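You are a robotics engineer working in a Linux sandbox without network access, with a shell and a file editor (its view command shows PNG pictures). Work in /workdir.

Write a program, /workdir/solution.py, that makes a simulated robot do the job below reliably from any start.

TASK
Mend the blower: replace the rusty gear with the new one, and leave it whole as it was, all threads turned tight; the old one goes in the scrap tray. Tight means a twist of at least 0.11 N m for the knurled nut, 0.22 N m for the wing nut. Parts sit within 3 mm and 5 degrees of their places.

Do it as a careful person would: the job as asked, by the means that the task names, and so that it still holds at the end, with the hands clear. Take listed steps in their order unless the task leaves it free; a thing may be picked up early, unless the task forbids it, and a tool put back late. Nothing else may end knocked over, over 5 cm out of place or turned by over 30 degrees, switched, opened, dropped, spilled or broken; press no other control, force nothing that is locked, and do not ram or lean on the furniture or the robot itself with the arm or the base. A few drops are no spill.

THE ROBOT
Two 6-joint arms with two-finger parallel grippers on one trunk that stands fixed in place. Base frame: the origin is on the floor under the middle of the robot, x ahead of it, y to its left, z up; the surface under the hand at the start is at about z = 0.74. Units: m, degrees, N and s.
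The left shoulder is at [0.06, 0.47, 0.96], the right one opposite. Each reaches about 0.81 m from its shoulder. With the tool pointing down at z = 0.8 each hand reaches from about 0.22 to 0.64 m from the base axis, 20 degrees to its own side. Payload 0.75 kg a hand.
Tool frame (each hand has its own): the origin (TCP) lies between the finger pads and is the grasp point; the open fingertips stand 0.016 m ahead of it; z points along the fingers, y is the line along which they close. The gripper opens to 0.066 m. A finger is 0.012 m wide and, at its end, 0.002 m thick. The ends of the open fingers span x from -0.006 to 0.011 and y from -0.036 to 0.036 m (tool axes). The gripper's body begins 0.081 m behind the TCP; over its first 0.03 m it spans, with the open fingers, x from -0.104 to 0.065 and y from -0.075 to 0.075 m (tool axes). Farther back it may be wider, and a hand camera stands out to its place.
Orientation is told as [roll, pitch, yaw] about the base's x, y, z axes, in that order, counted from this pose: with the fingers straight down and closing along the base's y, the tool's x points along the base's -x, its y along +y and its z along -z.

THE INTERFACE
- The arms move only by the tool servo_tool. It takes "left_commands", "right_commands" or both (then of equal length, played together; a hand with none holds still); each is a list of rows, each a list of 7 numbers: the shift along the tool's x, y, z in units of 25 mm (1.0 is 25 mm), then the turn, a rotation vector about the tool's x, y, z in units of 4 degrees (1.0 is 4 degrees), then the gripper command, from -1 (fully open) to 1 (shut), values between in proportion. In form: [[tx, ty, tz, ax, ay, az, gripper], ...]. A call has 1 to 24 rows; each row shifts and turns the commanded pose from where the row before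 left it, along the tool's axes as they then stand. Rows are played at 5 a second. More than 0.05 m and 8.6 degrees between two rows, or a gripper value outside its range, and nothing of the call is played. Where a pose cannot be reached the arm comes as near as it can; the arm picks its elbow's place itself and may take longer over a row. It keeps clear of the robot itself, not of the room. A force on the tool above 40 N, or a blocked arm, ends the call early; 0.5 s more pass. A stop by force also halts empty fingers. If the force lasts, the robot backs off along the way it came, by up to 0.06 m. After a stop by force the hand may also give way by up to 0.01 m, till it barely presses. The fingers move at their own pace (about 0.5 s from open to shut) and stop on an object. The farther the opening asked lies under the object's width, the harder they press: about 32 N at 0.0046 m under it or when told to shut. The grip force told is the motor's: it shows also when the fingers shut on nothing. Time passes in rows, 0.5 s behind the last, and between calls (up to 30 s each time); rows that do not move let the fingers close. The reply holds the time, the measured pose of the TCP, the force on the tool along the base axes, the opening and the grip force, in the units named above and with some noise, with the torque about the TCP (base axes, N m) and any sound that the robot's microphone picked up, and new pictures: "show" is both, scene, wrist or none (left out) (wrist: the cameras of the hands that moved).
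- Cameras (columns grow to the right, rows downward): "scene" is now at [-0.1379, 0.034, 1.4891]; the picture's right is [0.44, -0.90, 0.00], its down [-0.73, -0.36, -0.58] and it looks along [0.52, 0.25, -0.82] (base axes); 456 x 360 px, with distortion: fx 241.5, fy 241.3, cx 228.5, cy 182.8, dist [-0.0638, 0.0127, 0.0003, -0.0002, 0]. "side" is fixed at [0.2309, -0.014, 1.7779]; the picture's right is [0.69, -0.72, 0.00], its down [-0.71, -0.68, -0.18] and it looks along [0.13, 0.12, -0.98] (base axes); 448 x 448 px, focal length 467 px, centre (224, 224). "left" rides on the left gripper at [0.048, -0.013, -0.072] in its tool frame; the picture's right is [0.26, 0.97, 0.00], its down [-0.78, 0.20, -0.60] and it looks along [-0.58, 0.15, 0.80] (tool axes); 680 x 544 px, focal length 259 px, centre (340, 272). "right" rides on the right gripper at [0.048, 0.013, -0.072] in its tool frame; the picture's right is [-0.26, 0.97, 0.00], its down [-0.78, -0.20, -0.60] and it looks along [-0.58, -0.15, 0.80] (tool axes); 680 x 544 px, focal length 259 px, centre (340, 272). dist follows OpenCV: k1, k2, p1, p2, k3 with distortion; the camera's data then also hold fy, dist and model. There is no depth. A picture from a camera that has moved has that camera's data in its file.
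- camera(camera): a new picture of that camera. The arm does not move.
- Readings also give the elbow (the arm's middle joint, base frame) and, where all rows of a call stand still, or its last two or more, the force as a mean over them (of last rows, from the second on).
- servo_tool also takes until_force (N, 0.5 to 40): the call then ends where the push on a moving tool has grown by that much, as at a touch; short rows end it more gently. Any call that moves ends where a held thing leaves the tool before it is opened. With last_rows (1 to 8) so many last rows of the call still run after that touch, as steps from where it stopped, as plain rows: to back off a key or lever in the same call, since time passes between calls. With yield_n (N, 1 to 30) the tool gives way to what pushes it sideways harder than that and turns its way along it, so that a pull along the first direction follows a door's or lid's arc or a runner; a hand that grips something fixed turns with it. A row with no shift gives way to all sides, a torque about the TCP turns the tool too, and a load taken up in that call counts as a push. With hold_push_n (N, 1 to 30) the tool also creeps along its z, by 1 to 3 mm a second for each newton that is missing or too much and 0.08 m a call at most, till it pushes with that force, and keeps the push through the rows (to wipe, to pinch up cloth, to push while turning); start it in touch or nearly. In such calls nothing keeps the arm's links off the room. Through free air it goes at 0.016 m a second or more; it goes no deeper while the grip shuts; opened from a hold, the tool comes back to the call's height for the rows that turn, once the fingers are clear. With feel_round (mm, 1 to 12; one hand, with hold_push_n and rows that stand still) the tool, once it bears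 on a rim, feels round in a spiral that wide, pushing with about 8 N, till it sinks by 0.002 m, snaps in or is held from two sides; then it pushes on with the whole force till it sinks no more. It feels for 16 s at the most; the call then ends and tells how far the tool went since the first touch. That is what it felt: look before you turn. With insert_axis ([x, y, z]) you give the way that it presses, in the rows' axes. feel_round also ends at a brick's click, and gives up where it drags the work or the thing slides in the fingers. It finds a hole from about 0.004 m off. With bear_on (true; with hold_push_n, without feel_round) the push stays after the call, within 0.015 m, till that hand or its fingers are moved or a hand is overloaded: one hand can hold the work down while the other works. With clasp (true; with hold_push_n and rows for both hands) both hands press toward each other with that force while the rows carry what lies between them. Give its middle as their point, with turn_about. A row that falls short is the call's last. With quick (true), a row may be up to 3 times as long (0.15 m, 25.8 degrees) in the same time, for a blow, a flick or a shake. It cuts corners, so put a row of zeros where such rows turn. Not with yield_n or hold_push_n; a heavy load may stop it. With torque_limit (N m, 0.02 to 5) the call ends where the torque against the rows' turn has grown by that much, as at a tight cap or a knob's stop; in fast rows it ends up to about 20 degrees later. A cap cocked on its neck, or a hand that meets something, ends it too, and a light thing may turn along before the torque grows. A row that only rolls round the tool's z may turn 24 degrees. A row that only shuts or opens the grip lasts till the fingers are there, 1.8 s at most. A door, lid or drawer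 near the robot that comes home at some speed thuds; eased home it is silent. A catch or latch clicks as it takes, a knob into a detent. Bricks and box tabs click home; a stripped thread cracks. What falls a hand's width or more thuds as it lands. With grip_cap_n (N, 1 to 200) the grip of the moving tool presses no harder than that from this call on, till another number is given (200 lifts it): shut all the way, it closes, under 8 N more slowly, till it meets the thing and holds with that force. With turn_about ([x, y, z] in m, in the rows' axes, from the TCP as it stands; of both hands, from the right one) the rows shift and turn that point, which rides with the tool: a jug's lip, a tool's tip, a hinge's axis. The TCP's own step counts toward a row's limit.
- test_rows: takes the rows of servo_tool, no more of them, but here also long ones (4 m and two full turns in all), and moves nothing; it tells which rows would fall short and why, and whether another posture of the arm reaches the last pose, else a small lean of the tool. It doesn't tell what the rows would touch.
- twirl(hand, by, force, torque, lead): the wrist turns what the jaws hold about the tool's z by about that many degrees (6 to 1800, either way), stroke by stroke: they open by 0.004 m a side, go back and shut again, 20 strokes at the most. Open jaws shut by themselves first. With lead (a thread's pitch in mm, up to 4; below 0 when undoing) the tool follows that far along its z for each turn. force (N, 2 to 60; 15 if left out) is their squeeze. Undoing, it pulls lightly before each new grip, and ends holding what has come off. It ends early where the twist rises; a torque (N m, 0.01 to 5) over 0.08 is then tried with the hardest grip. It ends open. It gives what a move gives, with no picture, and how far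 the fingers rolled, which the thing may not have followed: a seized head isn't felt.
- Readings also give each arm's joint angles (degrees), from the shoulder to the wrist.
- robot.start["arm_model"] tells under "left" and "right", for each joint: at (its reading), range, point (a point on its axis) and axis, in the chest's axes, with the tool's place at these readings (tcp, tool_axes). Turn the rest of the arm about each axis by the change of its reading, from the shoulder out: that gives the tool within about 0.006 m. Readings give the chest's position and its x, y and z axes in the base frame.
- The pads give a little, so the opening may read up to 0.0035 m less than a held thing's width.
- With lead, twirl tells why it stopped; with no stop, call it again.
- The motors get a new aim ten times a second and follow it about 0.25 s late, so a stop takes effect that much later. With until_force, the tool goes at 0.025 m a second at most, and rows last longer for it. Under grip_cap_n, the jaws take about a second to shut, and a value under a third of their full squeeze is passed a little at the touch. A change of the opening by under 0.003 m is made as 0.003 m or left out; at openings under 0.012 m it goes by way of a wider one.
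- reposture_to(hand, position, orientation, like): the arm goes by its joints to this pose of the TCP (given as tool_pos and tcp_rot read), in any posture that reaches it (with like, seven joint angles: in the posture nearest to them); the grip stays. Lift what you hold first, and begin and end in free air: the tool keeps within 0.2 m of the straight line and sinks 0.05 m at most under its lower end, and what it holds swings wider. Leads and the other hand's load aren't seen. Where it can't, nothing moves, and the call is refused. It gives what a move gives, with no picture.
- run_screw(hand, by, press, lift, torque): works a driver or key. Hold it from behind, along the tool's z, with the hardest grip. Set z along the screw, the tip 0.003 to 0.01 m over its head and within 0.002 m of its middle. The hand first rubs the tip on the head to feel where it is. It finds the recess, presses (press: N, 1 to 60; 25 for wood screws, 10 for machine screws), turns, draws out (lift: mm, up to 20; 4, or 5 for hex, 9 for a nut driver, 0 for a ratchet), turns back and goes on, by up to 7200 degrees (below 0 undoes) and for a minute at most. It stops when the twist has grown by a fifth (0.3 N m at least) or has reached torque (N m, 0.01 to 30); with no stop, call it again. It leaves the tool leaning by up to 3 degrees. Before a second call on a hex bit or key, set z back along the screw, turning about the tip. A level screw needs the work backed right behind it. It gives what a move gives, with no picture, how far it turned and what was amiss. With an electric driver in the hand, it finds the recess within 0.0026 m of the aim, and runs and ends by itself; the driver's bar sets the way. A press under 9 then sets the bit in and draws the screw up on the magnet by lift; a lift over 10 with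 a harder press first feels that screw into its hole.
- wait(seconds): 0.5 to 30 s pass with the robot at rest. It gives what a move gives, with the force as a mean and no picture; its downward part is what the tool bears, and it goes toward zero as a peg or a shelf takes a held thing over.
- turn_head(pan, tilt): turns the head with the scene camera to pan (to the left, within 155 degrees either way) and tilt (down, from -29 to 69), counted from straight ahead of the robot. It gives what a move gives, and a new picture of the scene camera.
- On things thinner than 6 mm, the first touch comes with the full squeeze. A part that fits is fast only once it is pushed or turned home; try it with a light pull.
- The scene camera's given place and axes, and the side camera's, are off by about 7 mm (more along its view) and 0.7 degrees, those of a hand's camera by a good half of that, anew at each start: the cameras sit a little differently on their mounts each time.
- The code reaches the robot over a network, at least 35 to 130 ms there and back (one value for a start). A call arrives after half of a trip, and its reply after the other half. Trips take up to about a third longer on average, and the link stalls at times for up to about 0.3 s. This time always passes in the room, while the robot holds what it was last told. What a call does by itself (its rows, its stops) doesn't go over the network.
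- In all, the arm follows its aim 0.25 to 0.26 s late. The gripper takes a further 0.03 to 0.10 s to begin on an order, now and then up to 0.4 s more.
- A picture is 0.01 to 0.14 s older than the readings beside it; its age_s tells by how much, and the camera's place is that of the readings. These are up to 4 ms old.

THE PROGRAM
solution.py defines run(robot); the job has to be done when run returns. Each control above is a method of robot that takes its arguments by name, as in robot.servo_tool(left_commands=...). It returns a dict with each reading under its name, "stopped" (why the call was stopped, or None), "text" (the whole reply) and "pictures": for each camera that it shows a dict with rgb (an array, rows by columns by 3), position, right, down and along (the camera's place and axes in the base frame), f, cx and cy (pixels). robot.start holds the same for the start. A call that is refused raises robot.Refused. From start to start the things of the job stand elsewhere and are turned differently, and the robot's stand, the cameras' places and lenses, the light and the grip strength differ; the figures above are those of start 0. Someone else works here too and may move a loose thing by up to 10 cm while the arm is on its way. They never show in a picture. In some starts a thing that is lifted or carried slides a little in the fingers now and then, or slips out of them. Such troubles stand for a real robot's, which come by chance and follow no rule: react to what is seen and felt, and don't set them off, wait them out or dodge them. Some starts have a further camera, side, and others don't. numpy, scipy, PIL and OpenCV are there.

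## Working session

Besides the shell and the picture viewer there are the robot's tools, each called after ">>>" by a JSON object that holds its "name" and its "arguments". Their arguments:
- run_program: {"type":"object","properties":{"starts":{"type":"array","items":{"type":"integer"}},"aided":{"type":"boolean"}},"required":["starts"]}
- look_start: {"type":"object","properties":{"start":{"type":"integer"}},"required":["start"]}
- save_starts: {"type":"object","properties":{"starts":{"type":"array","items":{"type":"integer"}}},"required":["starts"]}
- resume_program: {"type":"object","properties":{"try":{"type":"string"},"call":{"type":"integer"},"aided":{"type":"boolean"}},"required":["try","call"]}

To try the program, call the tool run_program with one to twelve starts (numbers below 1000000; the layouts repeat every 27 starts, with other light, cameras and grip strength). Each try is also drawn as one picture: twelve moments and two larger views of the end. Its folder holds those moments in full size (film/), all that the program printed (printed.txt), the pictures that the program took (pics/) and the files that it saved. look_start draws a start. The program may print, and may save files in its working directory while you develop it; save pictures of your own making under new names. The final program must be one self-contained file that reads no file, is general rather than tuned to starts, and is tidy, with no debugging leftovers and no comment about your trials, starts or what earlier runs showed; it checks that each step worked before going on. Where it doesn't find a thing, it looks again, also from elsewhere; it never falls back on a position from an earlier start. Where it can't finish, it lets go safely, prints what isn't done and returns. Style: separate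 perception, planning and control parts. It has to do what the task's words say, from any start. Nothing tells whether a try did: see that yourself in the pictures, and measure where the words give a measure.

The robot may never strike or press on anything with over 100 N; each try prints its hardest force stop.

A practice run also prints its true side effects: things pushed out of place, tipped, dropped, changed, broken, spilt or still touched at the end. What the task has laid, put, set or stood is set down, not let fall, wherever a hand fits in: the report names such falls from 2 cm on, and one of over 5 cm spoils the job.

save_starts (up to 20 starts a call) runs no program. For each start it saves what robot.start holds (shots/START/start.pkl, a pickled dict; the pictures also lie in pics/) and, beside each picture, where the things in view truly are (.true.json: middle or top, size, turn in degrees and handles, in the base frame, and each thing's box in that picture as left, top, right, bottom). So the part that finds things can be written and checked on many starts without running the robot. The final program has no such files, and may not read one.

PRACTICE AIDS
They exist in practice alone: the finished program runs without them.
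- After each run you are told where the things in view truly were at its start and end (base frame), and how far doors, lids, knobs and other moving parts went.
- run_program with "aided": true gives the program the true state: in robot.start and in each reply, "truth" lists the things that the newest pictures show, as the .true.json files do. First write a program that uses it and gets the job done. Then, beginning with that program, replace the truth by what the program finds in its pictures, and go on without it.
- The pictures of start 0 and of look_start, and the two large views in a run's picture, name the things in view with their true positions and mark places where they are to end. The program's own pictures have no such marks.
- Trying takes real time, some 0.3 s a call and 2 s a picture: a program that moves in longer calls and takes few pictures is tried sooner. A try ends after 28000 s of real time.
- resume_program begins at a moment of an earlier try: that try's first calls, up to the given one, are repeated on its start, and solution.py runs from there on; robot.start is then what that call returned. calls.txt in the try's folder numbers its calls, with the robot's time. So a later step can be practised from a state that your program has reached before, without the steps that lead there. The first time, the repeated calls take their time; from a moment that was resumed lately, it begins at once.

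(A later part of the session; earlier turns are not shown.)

View /workdir/out/m_scene.png

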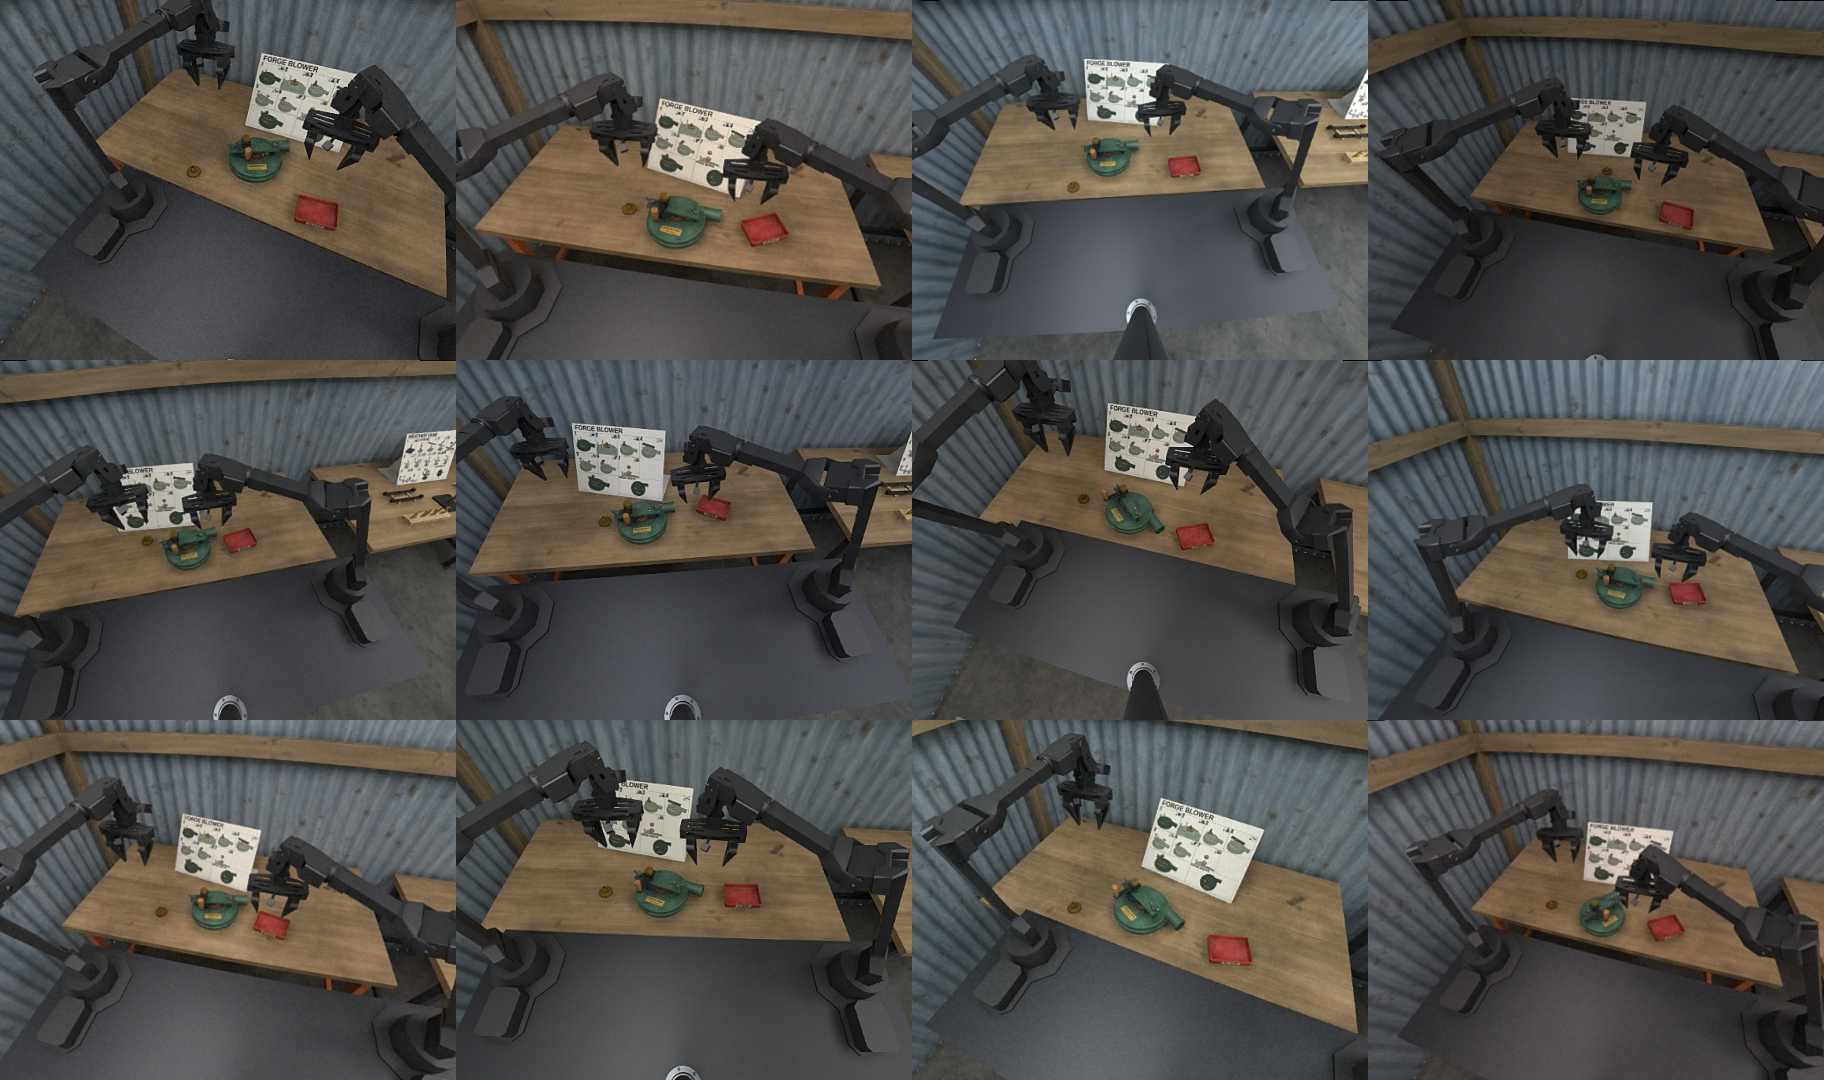

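View /workdir/out/m_left.png

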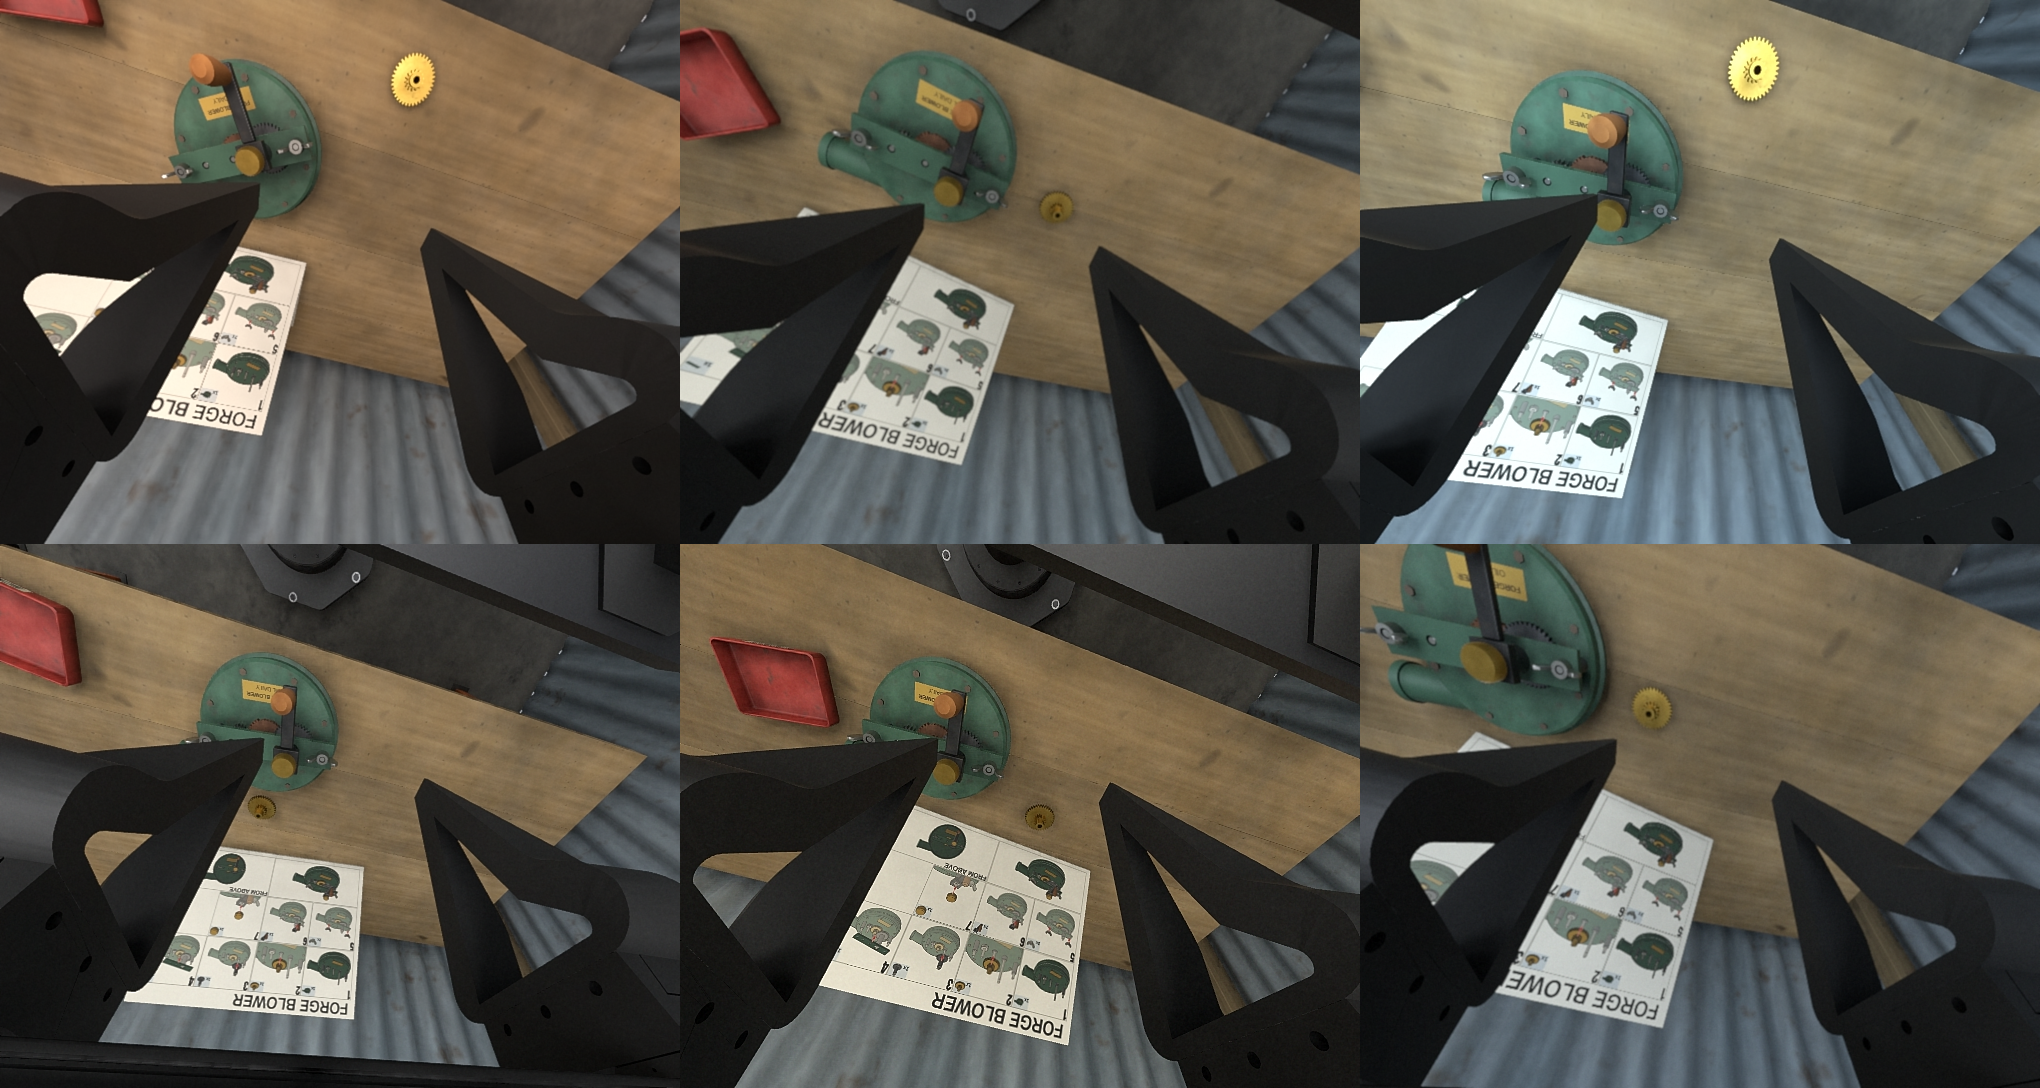

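```bash
cd /workdir; mkdir -p dev; cat > dev/base.py <<'E'
import numpy as np, pickle, math
from scipy.spatial.transform import Rotation as Rot
R0=np.diag([-1.,1.,-1.])
def rpy2R(rpy): return Rot.from_euler('xyz',rpy,degrees=True).as_matrix()@R0
def R2rpy(R): return Rot.from_matrix(R@R0).as_euler('xyz',degrees=True)
LOG=[]
class Arm:
    def __init__(s,robot,side):
        s.robot=robot; s.side=side; s.grip=-1; s.take(robot.start); s.cp=s.p.copy(); s.cR=s.R.copy()
    def take(s,r):
        s.r=r
        s.p=np.array(r[s.side+'_tool_pos']); s.R=rpy2R(r[s.side+'_tcp_rot'])
        return r
    def rows(s,p0,R0_,p,R,step=0.04,astep=8,grip=None):
        if grip is not None: s.grip=grip
        rv=Rot.from_matrix(R0_.T@R).as_rotvec()
        n=int(max(1,math.ceil(np.linalg.norm(p-p0)/step),math.ceil(np.degrees(np.linalg.norm(rv))/astep)))
        out=[];Rc=R0_
        for i in range(n):
            out.append(list(Rc.T@(p-p0)/n/0.025)+list(np.degrees(rv)/n/4)+[s.grip])
            Rc=Rc@Rot.from_rotvec(rv/n).as_matrix()
        return [[float(x) for x in r] for r in out]
    def play(s,rows,**kw):
        for i in range(0,len(rows),24):
            k=dict(kw)
            if i+24<len(rows): k.pop('show',None)
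            r=s.take(s.robot.servo_tool(**{s.side+'_commands':rows[i:i+24]},**k))
        return r
    def go(s,p,rpy,step=0.04,grip=None,**kw):
        R=rpy2R(rpy) if np.ndim(rpy)==1 else rpy
        r=s.play(s.rows(s.p,s.R,np.array(p,float),R,step,grip=grip),**kw)
        print('go',np.round(p,4),np.round(R2rpy(R),1),'->',s.p,r[s.side+'_tcp_rot'],'F',r[s.side+'_wrist_force'],r['stopped'],'t',r['time_s'])
        return r
    def pic(s):
        r=s.robot.camera(camera=s.side); return r
def truth(r): 
    return r.get('truth')
E
cat > dev/e1.py <<'E'
def run(robot):
    L=Arm(robot,'left'); Rr=Arm(robot,'right')
    print(type(robot.start['truth']), robot.start['truth'])
    Rr.go([0.35,-0.4,1.05],[0,0,0])
    for i in range(3):
        r=L.play([[0,0,0,0,0,0,-1]]); print(L.p, r['left_tcp_rot'], r['time_s'])
    print(r['text']); print([k for k in r])
    for i in range(4):
        r=L.play([[0,0,0.4,0,0,0,-1]]); print(L.p, r['left_tcp_rot'], r['time_s'])
    for i in range(4):
        r=L.play([[0,0,-0.4,0,0,0,-1]]); print(L.p, r['left_tcp_rot'], r['time_s'])
    for i in range(8):
        r=L.play([[0,0.04,0,0,0,0,-1]]); print(L.p, r['left_tcp_rot'], r['time_s'])
    for i in range(8):
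        r=L.play([[0,-0.04,0,0,0,0,-1]]); print(L.p, r['left_tcp_rot'], r['time_s'])
    r=L.go([0.55,0.27,1.03],[0,-45,0],show='wrist')
    print(r['text']); print(r['truth'])
    L.go([0.60,0.30,0.98],[0,-45,-10],show='wrist')
    L.go([0.60,0.16,0.98],[0,-45,-10],show='wrist')
    L.go([0.45,0.15,1.0],[0,0,0],show='wrist')
    L.go([0.45,0.15,0.95],[0,0,0],show='wrist')
    L.go([0.45,0.25,0.95],[0,0,-45],show='wrist')
    L.go([0.44,0.27,0.90],[0,0,-90],show='wrist')
    L.go([0.44,0.30,0.82],[0,0,-90],show='wrist')
    L.go([0.44,0.30,0.98],[0,0,-90])
    L.go([0.33,0.10,0.98],[0,0,0])
    L.go([0.31,0.10,0.84],[0,0,0],show='wrist')
    L.go([0.31,0.10,1.0],[0,0,0])
E
cat dev/base.py dev/e1.py > solution.py
```

```text
(no output)
```

>>> {"name": "run_program", "arguments": {"starts": [5], "aided": true}}

```text
start 5: the program ran to its end; ended at 43 s after 40 calls; force stops 0; side effects: none; picture: runs/003_start5/film.png
truly, at the start (base frame, m): blower housing middle [0.458, 0.094, 0.81], turned -86.0 degrees; new gear middle [0.49, 0.281, 0.757], turned 122.0 degrees; crank wheel middle [0.454, 0.154, 0.836], turned -86.0 degrees; gear bridge middle [0.456, 0.122, 0.83], turned -86.0 degrees; crank middle [0.416, 0.151, 0.886], turned -176.0 degrees; knurled nut middle [0.454, 0.154, 0.879], turned -86.0 degrees; wing nut middle [0.451, 0.2, 0.846], turned -86.0 degrees; wing nut middle [0.461, 0.044, 0.846], turned -86.0 degrees; rusty gear middle [0.457, 0.113, 0.808], turned -86.0 degrees; tray top [0.524, -0.208, 0.744], turned -116.0 degrees; scrap tray middle [0.524, -0.208, 0.754], turned -116.0 degrees; blower leaflet middle [0.739, 0.205, 0.873], turned -105.0 degrees
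truly, at the end (base frame, m): blower housing middle [0.458, 0.094, 0.81], turned -86.0 degrees; new gear middle [0.49, 0.281, 0.757], turned 122.0 degrees; crank wheel middle [0.454, 0.154, 0.836], turned -86.0 degrees; gear bridge middle [0.456, 0.122, 0.83], turned -86.0 degrees; crank middle [0.416, 0.151, 0.886], turned -176.0 degrees; knurled nut middle [0.454, 0.154, 0.879], turned -86.0 degrees; wing nut middle [0.451, 0.2, 0.846], turned -86.0 degrees; wing nut middle [0.461, 0.044, 0.846], turned -86.0 degrees; rusty gear middle [0.457, 0.113, 0.808], turned -86.0 degrees; tray top [0.524, -0.208, 0.744], turned -116.0 degrees; scrap tray middle [0.524, -0.208, 0.754], turned -116.0 degrees
 'yaw': -86.0, 'tilt': 0, 'foot_top_z': [0.802, 0.87]}, {'name': 'gear bridge', 'centre': [0.456, 0.122, 0.83], 'size': [0.184, 0.038, 0.008], 'yaw': -86.0, 'tilt': 0, 'foot_top_z': [0.826, 0.834]}, {'name': 'crank', 'centre': [0.416, 0.151, 0.886], 'size': [0.106, 0.032, 0.058], 'yaw': -176.0, 'tilt': 3, 'foot_top_z': [0.855, 0.917]}, {'name': 'knurled nut', 'centre': [0.454, 0.154, 0.879], 'size': [0.03, 0.03, 0.017], 'yaw': -86.0, 'tilt': 0, 'foot_top_z': [0.871, 0.888]}, {'name': 'wing nut', 'centre': [0.451, 0.2, 0.846], 'size': [0.044, 0.019, 0.024], 'yaw': -86.0, 'tilt': 0, 'foot_top_z': [0.834, 0.858]}, {'name': 'wing nut', 'centre': [0.461, 0.044, 0.846], 'size': [0.044, 0.019, 0.024], 'yaw': -86.0, 'tilt': 0, 'foot_top_z': [0.834, 0.858]}, {'name': 'rusty gear', 'centre': [0.457, 0.113, 0.808], 'size': [0.053, 0.053, 0.033], 'yaw': -86.0, 'tilt': 0, 'foot_top_z': [0.792, 0.825]}, {'name': 'tray', 'top': [0.524, -0.208, 0.744], 'size': [0.134, 0.094], 'yaw': -116.0}, {'name': 'blower leaflet', 'centre': [0.739, 0.205, 0.873], 'size': [0.42, 0.193, 0.265], 'yaw':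 -105.0, 'tilt': 0, 'foot_top_z': [0.74, 1.005]}, {'name': 'scrap tray', 'centre': [0.524, -0.208, 0.754], 'size': [0.14, 0.1, 0.028], 'yaw': -116.0, 'tilt': 0, 'foot_top_z': [0.74, 0.768]}]
go [0.6  0.3  0.98] [ -0. -45. -10.] -> [0.5968 0.298  0.9739] [0.8, -44.1, -11.0] F [-11.6, 4.2, -0.3] None t 26.7
go [0.6  0.16 0.98] [ -0. -45. -10.] -> [0.6022 0.1626 0.9801] [-0.2, -45.3, -10.0] F [-12.3, 8.3, -1.8] None t 28.1
go [0.45 0.15 1.  ] [0. 0. 0.] -> [0.4523 0.1488 0.9998] [0.3, -0.8, -0.1] F [-14.0, 12.5, -6.2] None t 29.9
go [0.45 0.15 0.95] [0. 0. 0.] -> [0.4505 0.1469 0.9551] [-0.4, -0.2, -0.1] F [2.0, -1.2, 4.5] None t 30.9
go [0.45 0.25 0.95] [  0.   0. -45.] -> [0.4482 0.248  0.9316] [-0.7, 2.1, -44.5] F [12.8, -7.1, 1.5] None t 32.7
go [0.44 0.27 0.9 ] [  0.   0. -90.] -> [0.4407 0.2713 0.9014] [0.1, 0.0, -90.3] F [12.8, -7.6, -0.1] None t 34.5
go [0.44 0.3  0.82] [  0.   0. -90.] -> [0.444  0.2969 0.8368] [1.8, -1.2, -90.1] F [2.4, -1.5, 4.2] None t 35.8
go [0.44 0.3  0.98] [  0.   0. -90.] -> [0.4368 0.3017 0.9594] [-2.2, 0.8, -90.3] F [-0.8, 0.5, -6.4] None t 37.2
go [0.33 0.1  0.98] [0. 0. 0.] -> [0.3335 0.1042 0.9924] [-0.4, -1.8, 0.1] F [-8.4, 12.5, -4.8] None t 40.2
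go [0.31 0.1  0.84] [0. 0. 0.] -> [0.3141 0.0956 0.8462] [-0.5, -0.4, 0.6] F [1.9, -2.4, 3.6] None t 41.6
go [0.31 0.1  1.  ] [0. 0. 0.] -> [0.3066 0.101  0.9774] [2.2, 1.3, 0.0] F [0.3, 1.2, -6.4] None t 43.0
```

```bash
cd /workdir; ls -R runs/003_start5; cut -c1-400 runs/003_start5/printed.txt; cat runs/003_start5/calls.txt | cut -c1-250 | tail -8
```

```text
runs/003_start5:
calls.txt
film
film.png
pics
printed.txt
solution.py

runs/003_start5/film:
00_0s.png
01_5s.png
02_5s.png
03_11s.png
04_16s.png
05_22s.png
06_22s.png
07_28s.png
08_35s.png
09_40s.png
10_40s.png
11_43s.png

runs/003_start5/pics:
000_left.json
000_left.png
000_right.json
000_right.png
000_scene.json
000_scene.png
000_side.json
000_side.png
033_left.json
033_left.png
034_left.json
034_left.png
035_left.json
035_left.png
037_left.json
037_left.png
038_left.json
038_left.png
039_left.json
039_left.png
040_left.json
040_left.png
042_left.json
042_left.png
046_left.json
046_left.png
<class 'list'> [{'name': 'blower housing', 'centre': [0.458, 0.094, 0.81], 'size': [0.252, 0.212, 0.14], 'yaw': -86.0, 'tilt': 0, 'foot_top_z': [0.74, 0.88]}, {'name': 'new gear', 'centre': [0.49, 0.281, 0.757], 'size': [0.053, 0.053, 0.033], 'yaw': 122.0, 'tilt': 0, 'foot_top_z': [0.74, 0.773]}, {'name': 'crank wheel', 'centre': [0.454, 0.154, 0.836], 'size': [0.059, 0.059, 0.068], 'yaw': -86.0, 
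go [ 0.35 -0.4   1.05] [0. 0. 0.] -> [ 0.3532 -0.3991  1.0458] [0.6, 0.6, 0.3] F [9.4, 2.8, 3.1] None t 2.2
[0.4345 0.3424 1.0534] [0.1, 0.7, 0.0] 3.0
[0.4345 0.3425 1.0534] [0.1, 0.7, 0.0] 3.8
[0.4345 0.3425 1.0533] [0.1, 0.7, 0.0] 4.6
time_s: 4.6
left_tool_pos: [0.4345, 0.3425, 1.0533]
left_tcp_rot: [0.1, 0.7, 0.0]
left_wrist_force: [-1.5, -0.2, -0.3]
left_mean force: [-0.23, -0.32, -0.03]
left_wrist_torque: [0.04, -0.04, 0.02]
left_opening: 0.066
left_finger_force: 0.2
left_joint angles: [18.8, 7.5, 0.0, 81.9, 0.1, 91.4, 18.7]
left_elbow: [0.1528, 0.438, 1.25]
right_tool_pos: [0.3526, -0.4004, 1.0455]
right_tcp_rot: [0.6, 0.7, 0.2]
right_wrist_force: [8.6, 3.0, 0.9]
right_mean force: [8.86, 3.02, 2.05]
right_wrist_torque: [-0.05, -0.21, 0.0]
right_opening: 0.066
right_finger_force: 0.2
right_joint angles: [12.9, -10.6, 0.0, 104.5, 0.8, 86.7, 12.6]
right_elbow: [0.0632, -0.4691, 1.2659]
left joints allow a turn about the tool's z of: [190.0, -150.0]
chest position: [-0.0, 0.0001, 0.96]
chest axes: [[1.0, 0.0, 0.0], [0.0, 1.0, 0.0], [0.0, 0.0, 1.0]]
head pan, tilt: [-5.2, 56.6]
['stopped', 'text', 'time_s', 'left_tool_pos', 'left_tcp_rot', 'left_wrist_force', 'left_mean force', 'left_wrist_torque', 'left_opening', 'left_finger_force', 'left_joint angles', 'left_elbow', 'right_tool_pos', 'right_tcp_rot', 'right_wrist_force', 'right_mean force', 'right_wrist_torque', 'right_opening', 'right_finger_force', 'right_joint angles', 'right_elbow', "left joints allow a turn about
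[0.4348 0.3423 1.0453] [0.1, 0.6, 0.0] 5.3
[0.4351 0.3422 1.0371] [0.0, 0.4, 0.0] 6.1
[0.4347 0.3424 1.0267] [0.0, 0.4, 0.0] 6.9
[0.4346 0.3423 1.0184] [-0.1, 0.2, 0.0] 7.7
[0.4327 0.3433 1.0216] [0.2, 0.9, 0.0] 8.5
[0.4323 0.3433 1.0304] [0.2, 1.1, 0.0] 9.3
[0.4329 0.3432 1.0396] [0.2, 1.1, 0.0] 10.1
[0.4329 0.3431 1.0501] [0.2, 1.1, 0.0] 10.9
[0.4332 0.3435 1.0506] [0.2, 1.1, -0.1] 11.7
[0.4335 0.3439 1.0506] [0.2, 1.1, 0.0] 12.4
[0.4337 0.3443 1.0508] [0.2, 1.1, 0.0] 13.2
[0.434  0.3455 1.0512] [0.2, 1.0, 0.0] 14.0
[0.4346 0.3466 1.0511] [0.2, 1.0, 0.0] 14.8
[0.435  0.3477 1.0511] [0.2, 1.0, 0.0] 15.6
[0.435  0.3478 1.0512] [0.2, 1.0, 0.0] 16.4
[0.4351 0.3488 1.0513] [0.2, 1.0, 0.0] 17.2
[0.4352 0.3489 1.0514] [0.2, 1.0, 0.0] 18.1
[0.4351 0.3489 1.0513] [0.2, 1.0, 0.0] 18.9
[0.4351 0.3489 1.0513] [0.2, 1.0, 0.0] 19.7
[0.435  0.3482 1.0514] [0.2, 1.0, -0.1] 20.5
[0.4346 0.3475 1.0515] [0.2, 1.0, 0.0] 21.3
[0.4343 0.3459 1.0516] [0.2, 1.0, -0.1] 22.1
[0.4343 0.3456 1.0517] [0.2, 1.0, -0.1] 22.9
[0.4339 0.3444 1.0517] [0.2, 1.0, -0.1] 23.6
go [0.55 0.27 1.03] [  0. -45.   0.] -> [0.5494 0.2708 1.0413] [-0.6, -45.8, 1.1] F [1.6, -0.5, 5.1] None t 25.4
time_s: 25.4
left_tool_pos: [0.5494, 0.2708, 1.0413]
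left_tcp_rot: [-0.6, -45.8, 1.1]
left_wrist_force: [1.6, -0.5, 5.1]
left_wrist_torque: [0.1, 0.11, 0.12]
left_opening: 0.066
left_finger_force: 0.0
left_joint angles: [30.0, 9.3, 0.0, 93.4, -33.4, 40.8, 49.2]
left_elbow: [0.1531, 0.4161, 1.2459]
right_tool_pos: [0.3508, -0.4014, 1.0464]
right_tcp_rot: [0.7, 0.7, 0.1]
right_wrist_force: [4.5, 1.2, 0.5]
right_wrist_torque: [-0.02, -0.05, -0.05]
right_opening: 0.066
right_finger_force: 0.0
right_joint angles: [12.7, -11.0, 0.0, 104.7, 0.8, 86.8, 12.6]
right_elbow: [0.061, -0.4699, 1.2661]
left joints allow a turn about the tool's z of: [220.0, -120.0]
chest position: [-0.0, 0.0001, 0.96]
chest axes: [[1.0, 0.0, 0.0], [0.0, 1.0, 0.0], [0.0, 0.0, 1.0]]
head pan, tilt: [-5.2, 56.6]
[{'name': 'blower housing', 'centre': [0.458, 0.094, 0.81], 'size': [0.252, 0.212, 0.14], 'yaw': -86.0, 'tilt': 0, 'foot_top_z': [0.74, 0.88]}, {'name': 'new gear', 'centre': [0.49, 0.281, 0.757], 'size': [0.053, 0.053, 0.033], 'yaw': 122.0, 'tilt': 0, 'foot_top_z': [0.74, 0.773]}, {'name': 'crank wheel', 'centre': [0.454, 0.154, 0.836], 'size': [0.059, 0.059, 0.068], 'yaw': -86.0, 'tilt': 0, 'foo
go [0.6  0.3  0.98] [ -0. -45. -10.] -> [0.5968 0.298  0.9739] [0.8, -44.1, -11.0] F [-11.6, 4.2, -0.3] None t 26.7
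go [0.6  0.16 0.98] [ -0. -45. -10.] -> [0.6022 0.1626 0.9801] [-0.2, -45.3, -10.0] F [-12.3, 8.3, -1.8] None t 28.1
go [0.45 0.15 1.  ] [0. 0. 0.] -> [0.4523 0.1488 0.9998] [0.3, -0.8, -0.1] F [-14.0, 12.5, -6.2] None t 29.9
go [0.45 0.15 0.95] [0. 0. 0.] -> [0.4505 0.1469 0.9551] [-0.4, -0.2, -0.1] F [2.0, -1.2, 4.5] None t 30.9
go [0.45 0.25 0.95] [  0.   0. -45.] -> [0.4482 0.248  0.9316] [-0.7, 2.1, -44.5] F [12.8, -7.1, 1.5] None t 32.7
go [0.44 0.27 0.9 ] [  0.   0. -90.] -> [0.4407 0.2713 0.9014] [0.1, 0.0, -90.3] F [12.8, -7.6, -0.1] None t 34.5
go [0.44 0.3  0.82] [  0.   0. -90.] -> [0.444  0.2969 0.8368] [1.8, -1.2, -90.1] F [2.4, -1.5, 4.2] None t 35.8
go [0.44 0.3  0.98] [  0.   0. -90.] -> [0.4368 0.3017 0.9594] [-2.2, 0.8, -90.3] F [-0.8, 0.5, -6.4] None t 37.2
go [0.33 0.1  0.98] [0. 0. 0.] -> [0.3335 0.1042 0.9924] [-0.4, -1.8, 0.1] F [-8.4, 12.5, -4.8] None t 40.2
go [0.31 0.1  0.84] [0. 0. 0.] -> [0.3141 0.0956 0.8462] [-0.5, -0.4, 0.6] F [1.9, -2.4, 3.6] None t 41.6
go [0.31 0.1  1.  ] [0. 0. 0.] -> [0.3066 0.101  0.9774] [2.2, 1.3, 0.0] F [0.3, 1.2, -6.4] None t 43.0
33 30.9 s servo_tool
34 32.7 s servo_tool
35 34.5 s servo_tool
36 35.8 s servo_tool
37 37.2 s servo_tool
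38 40.2 s servo_tool
39 41.6 s servo_tool
40 43.0 s servo_tool
```

View /workdir/runs/003_start5/pics/034_left.png

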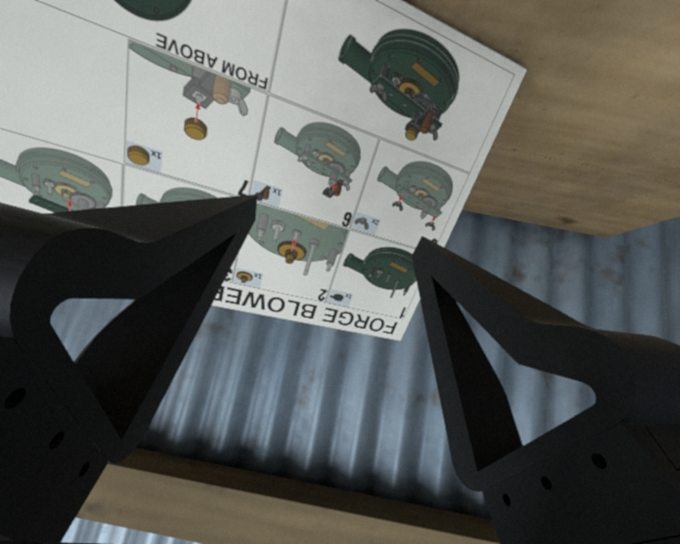

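```bash
cd /workdir; cat > tools/mont.py <<'E'
import sys
from PIL import Image, ImageDraw
# usage: mont.py out cols scale [crop=l,t,r,b] files...
out=sys.argv[1]; cols=int(sys.argv[2]); sc=float(sys.argv[3]); a=sys.argv[4:]
crop=None
if a[0].startswith('crop='): crop=tuple(int(x) for x in a[0][5:].split(',')); a=a[1:]
ims=[]
for f in a:
    im=Image.open(f).convert('RGB')
    if crop: im=im.crop(crop)
    im=im.resize((int(im.width*sc),int(im.height*sc)),Image.LANCZOS)
    ImageDraw.Draw(im).text((3,3),f.split('/')[-1],fill=(255,255,0))
    ims.append(im)
W=max(i.width for i in ims);H=max(i.height for i in ims)
M=Image.new('RGB',(W*cols,H*((len(ims)+cols-1)//cols)))
for i,im in enumerate(ims): M.paste(im,((i%cols)*W,(i//cols)*H))
M.save(out)
E
cd runs/003_start5/pics; python3 /workdir/tools/mont.py /workdir/out/a.png 3 1 037_left.png 038_left.png 039_left.png 040_left.png 042_left.png 046_left.png
```

```text
(no output)
```

View /workdir/out/a.png

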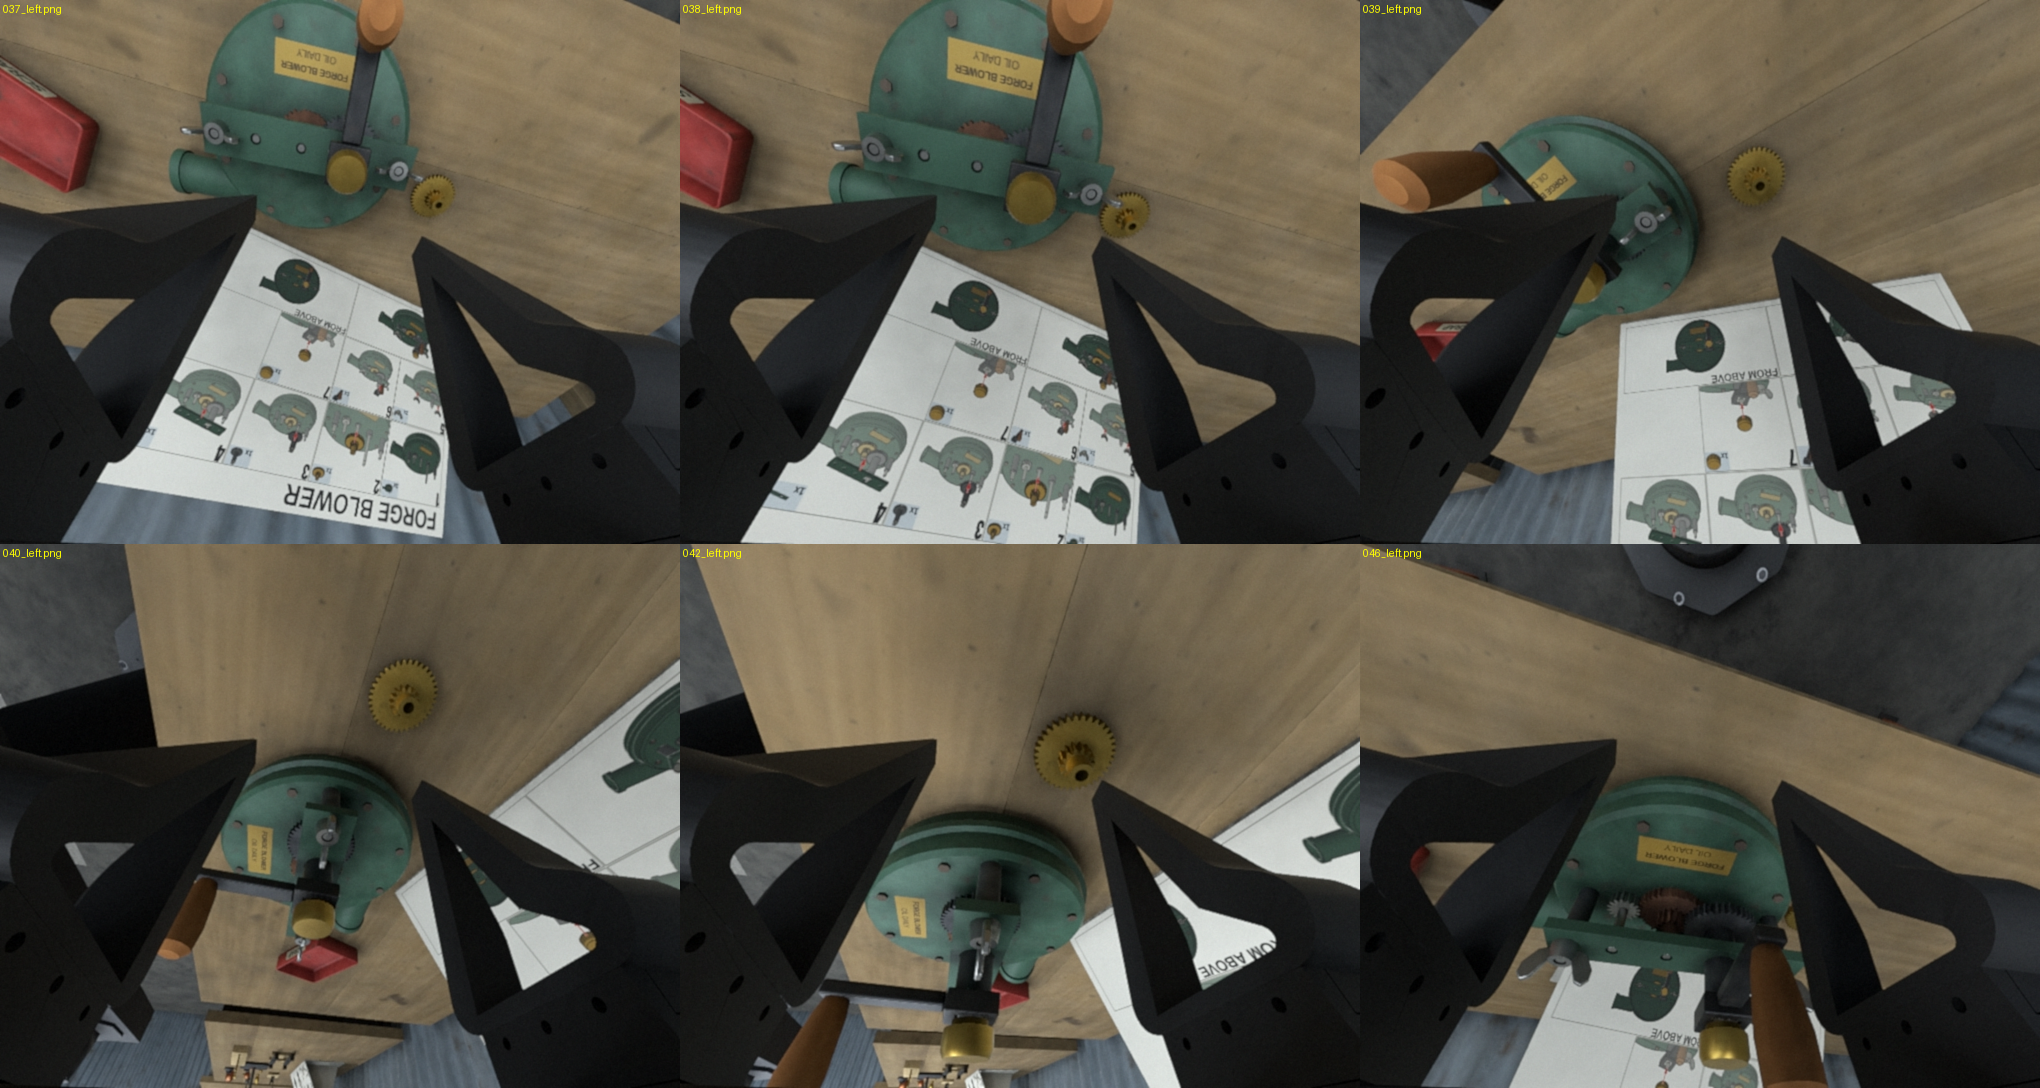

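```bash
cd /workdir; cat > dev/base.py <<'E'
import numpy as np, pickle, math
from scipy.spatial.transform import Rotation as Rot
R0=np.diag([-1.,1.,-1.])
def rpy2R(rpy): return Rot.from_euler('xyz',rpy,degrees=True).as_matrix()@R0
def R2rpy(R): return Rot.from_matrix(R@R0).as_euler('xyz',degrees=True)
def Rz(a): return Rot.from_euler('z',a,degrees=True).as_matrix()
LOG=[]
class Arm:
    def __init__(s,robot,side):
        s.robot=robot; s.side=side; s.grip=-1; s.take(robot.start); s.cp=s.p.copy(); s.cR=s.R.copy()
    def take(s,r):
        s.r=r
        s.p=np.array(r[s.side+'_tool_pos']); s.R=rpy2R(r[s.side+'_tcp_rot'])
        if r.get('pictures'): LOG.append(r)
        return r
    def rows(s,p,R,step=0.04,astep=8,grip=None):
        p0,R0_=s.cp,s.cR
        if grip is not None: s.grip=grip
        rv=Rot.from_matrix(R0_.T@R).as_rotvec()
        n=int(max(1,math.ceil(np.linalg.norm(p-p0)/step),math.ceil(np.degrees(np.linalg.norm(rv))/astep)))
        out=[];Rc=R0_
        for i in range(n):
            out.append(list(Rc.T@(p-p0)/n/0.025)+list(np.degrees(rv)/n/4)+[s.grip])
            Rc=Rc@Rot.from_rotvec(rv/n).as_matrix()
        s.cp=p.copy(); s.cR=R.copy()
        return [[float(x) for x in r] for r in out]
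    def still(s,n): return [[0,0,0,0,0,0,s.grip]]*n
    def play(s,rows,**kw):
        for i in range(0,len(rows),24):
            k=dict(kw)
            if i+24<len(rows): k.pop('show',None)
            r=s.take(s.robot.servo_tool(**{s.side+'_commands':rows[i:i+24]},**k))
        return r
    def go(s,p,rpy,step=0.04,grip=None,hold=0,**kw):
        R=rpy2R(rpy) if np.ndim(rpy)==1 else rpy
        r=s.play(s.rows(np.array(p,float),R,step,grip=grip)+s.still(hold),**kw)
        print('go',np.round(p,4),np.round(R2rpy(R),1),'err',np.round((s.p-p)*1000,1),r[s.side+'_tcp_rot'],'F',r[s.side+'_wrist_force'],r['stopped'],'t',r['time_s'])
        return r
    def pic(s):
        return s.take(s.robot.camera(camera=s.side))
def thing(r,name): return [t for t in r['truth'] if t['name']==name]
def dump(): pickle.dump(LOG,open('log.pkl','wb'))
E
cat > dev/e2.py <<'E'
def run(robot):
    L=Arm(robot,'left'); Rr=Arm(robot,'right')
    Rr.go([0.35,-0.4,1.05],[0,0,0])
    b=thing(robot.start,'gear bridge')[0]; c=np.array(b['centre']); yaw=b['yaw']+90
    r=L.go([0.52,0.2,1.03],[0,-25,0],show='wrist',hold=2)
    print(thing(r,'blower leaflet'))
    for y in (0.28,0.17,0.06):
        L.go([0.62,y,1.06],[0,-35,0],show='wrist',hold=2)
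    L.go([0.45,0.1,1.05],[0,0,0])
    for a in (0,-45,-90,-135,45):
        for d,z in ((0.0,0.98),(0.08,0.95),(0.14,0.87)):
            p=c+Rz(yaw+a)@np.array([-d,0,0]); p[2]=z
            if a==45 and d>0.1: continue
            L.go(p,[0,0,yaw+a],show='wrist',hold=2)
        p[2]=1.0; L.go(p,[0,0,yaw+a])
    for g in (-0.5,0,0.5,1):
        L.go([0.35,0.3,0.95],[0,0,0],grip=g,show='wrist',hold=4); print(L.r['left_opening'])
    dump()
E
cat dev/base.py dev/e2.py > solution.py
```

```text
(no output)
```

>>> {"name": "run_program", "arguments": {"starts": [4], "aided": true}}

```text
start 4: the program ran to its end; ended at 54 s after 30 calls; force stops 0; side effects: none; picture: runs/004_start4/film.png
truly, at the start (base frame, m): blower housing middle [0.404, 0.052, 0.81], turned -86.0 degrees; new gear middle [0.505, 0.27, 0.757], turned -135.0 degrees; crank wheel middle [0.399, 0.112, 0.836], turned -86.0 degrees; gear bridge middle [0.402, 0.08, 0.83], turned -86.0 degrees; crank middle [0.361, 0.11, 0.886], turned -176.0 degrees; knurled nut middle [0.399, 0.112, 0.879], turned -86.0 degrees; wing nut middle [0.396, 0.158, 0.846], turned -86.0 degrees; wing nut middle [0.407, 0.003, 0.846], turned -86.0 degrees; rusty gear middle [0.402, 0.072, 0.808], turned -86.0 degrees; tray top [0.409, -0.175, 0.744], turned -80.0 degrees; scrap tray middle [0.409, -0.175, 0.754], turned -80.0 degrees
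truly, at the end (base frame, m): blower housing middle [0.404, 0.052, 0.81], turned -86.0 degrees; new gear middle [0.505, 0.27, 0.757], turned -135.0 degrees; crank wheel middle [0.399, 0.112, 0.836], turned -86.0 degrees; gear bridge middle [0.402, 0.08, 0.83], turned -86.0 degrees; crank middle [0.361, 0.11, 0.886], turned -176.0 degrees; knurled nut middle [0.399, 0.112, 0.879], turned -86.0 degrees; wing nut middle [0.396, 0.158, 0.846], turned -86.0 degrees; wing nut middle [0.407, 0.003, 0.846], turned -86.0 degrees; rusty gear middle [0.402, 0.072, 0.808], turned -86.0 degrees; tray top [0.409, -0.175, 0.744], turned -80.0 degrees; scrap tray middle [0.409, -0.175, 0.754], turned -80.0 degrees; blower leaflet middle [0.673, 0.203, 0.873], turned -95.0 degrees
, 2.3] None t 12.2
go [0.3222 0.0744 0.95  ] [0. 0. 4.] err [ 1.1 96.8 -8.4] [0.8, 0.9, 3.7] F [9.2, -8.7, 0.5] None t 13.8
go [0.2623 0.0702 0.87  ] [0. 0. 4.] err [ 1.4 97.8  1.3] [-0.4, -0.1, 3.7] F [1.7, -2.8, 3.3] None t 15.4
go [0.2623 0.0702 1.    ] [0. 0. 4.] err [ -2.5  99.  -12.4] [1.0, 0.8, 3.8] F [0.7, -0.9, -4.4] None t 16.8
go [0.402 0.08  0.98 ] [  0.   0. -41.] err [-3.7 98.1  2.7] [-0.3, -0.3, -40.9] F [-10.1, 7.6, -3.2] None t 19.0
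go [0.3416 0.1325 0.95  ] [  0.   0. -41.] err [-1.6 97.  -6.5] [-0.3, 1.1, -40.9] F [8.8, -7.9, 0.7] None t 20.6
go [0.2963 0.1718 0.87  ] [  0.   0. -41.] err [-1.8 97.4 -4.2] [-0.3, 0.8, -40.9] F [7.4, -7.3, -2.7] None t 22.1
go [0.2963 0.1718 1.    ] [  0.   0. -41.] err [-3.1 97.9 -8.8] [-0.5, 1.1, -41.0] F [0.9, -2.9, -5.2] None t 23.5
go [0.402 0.08  0.98 ] [  0.   0. -86.] err [-2.1 98.8  1.6] [0.0, -0.4, -85.8] F [-9.2, 9.2, -3.2] None t 25.7
go [0.3964 0.1598 0.95  ] [  0.   0. -86.] err [-0.1 96.4 -7.3] [-1.3, 0.5, -86.1] F [10.3, -6.6, -0.5] None t 27.3
go [0.3922 0.2197 0.87  ] [  0.   0. -86.] err [ 1.2 96.   4.4] [0.2, -0.7, -86.0] F [2.2, -1.9, 3.9] None t 28.9
go [0.3922 0.2197 1.    ] [  0.   0. -86.] err [ -1.8  97.5 -13. ] [-1.7, 0.1, -86.2] F [-0.2, -2.2, -5.1] None t 30.2
go [0.402 0.08  0.98 ] [   0.    0. -131.] err [ -2.  101.    1.6] [0.2, -0.3, -130.8] F [-9.3, 8.5, -3.6] None t 32.4
go [0.4545 0.1404 0.95  ] [   0.    0. -131.] err [-3.  95.9  4.1] [0.4, -0.4, -131.1] F [-1.7, 0.6, 2.7] None t 34.0
go [0.4938 0.1857 0.87  ] [   0.    0. -131.] err [-1.1 95.   4.4] [0.5, -0.4, -131.2] F [1.9, -0.8, 3.9] None t 35.6
go [0.4938 0.1857 1.    ] [   0.    0. -131.] err [ -2.7  96.1 -18.3] [-1.8, -1.3, -131.3] F [0.7, -0.7, -4.7] None t 37.0
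go [0.402 0.08  0.98 ] [ 0.  0. 49.] err [ -0.9  98.2 -12.7] [1.4, 0.3, 48.8] F [7.4, -5.0, -1.1] None t 43.1
go [0.3495 0.0196 0.95  ] [ 0.  0. 49.] err [-0.  99.9  2.7] [-0.5, 0.2, 49.0] F [0.4, 0.8, 3.4] None t 44.7
go [ 0.3102 -0.0257  1.    ] [ 0.  0. 49.] err [ -1.7 101.8   1.3] [-0.3, 0.0, 49.0] F [-7.0, 10.3, -4.0] None t 45.7
go [0.35 0.3  0.95] [0. 0. 0.] err [-1.6 94.9 -6.4] [-0.3, 1.2, 0.4] F [10.0, -3.1, 0.2] None t 48.8
0.05
go [0.35 0.3  0.95] [0. 0. 0.] err [-2.1 95.3 -6.7] [-0.3, 1.0, 0.1] F [9.8, -2.2, -0.2] None t 50.6
0.0329
go [0.35 0.3  0.95] [0. 0. 0.] err [-2.2 95.7 -6.3] [-0.4, 1.1, 0.1] F [5.9, -0.8, -3.0] None t 52.6
0.0171
go [0.35 0.3  0.95] [0. 0. 0.] err [-1.7 95.8 -6.2] [-0.4, 0.8, 0.1] F [9.0, -2.8, 0.7] None t 54.4
0.0
```

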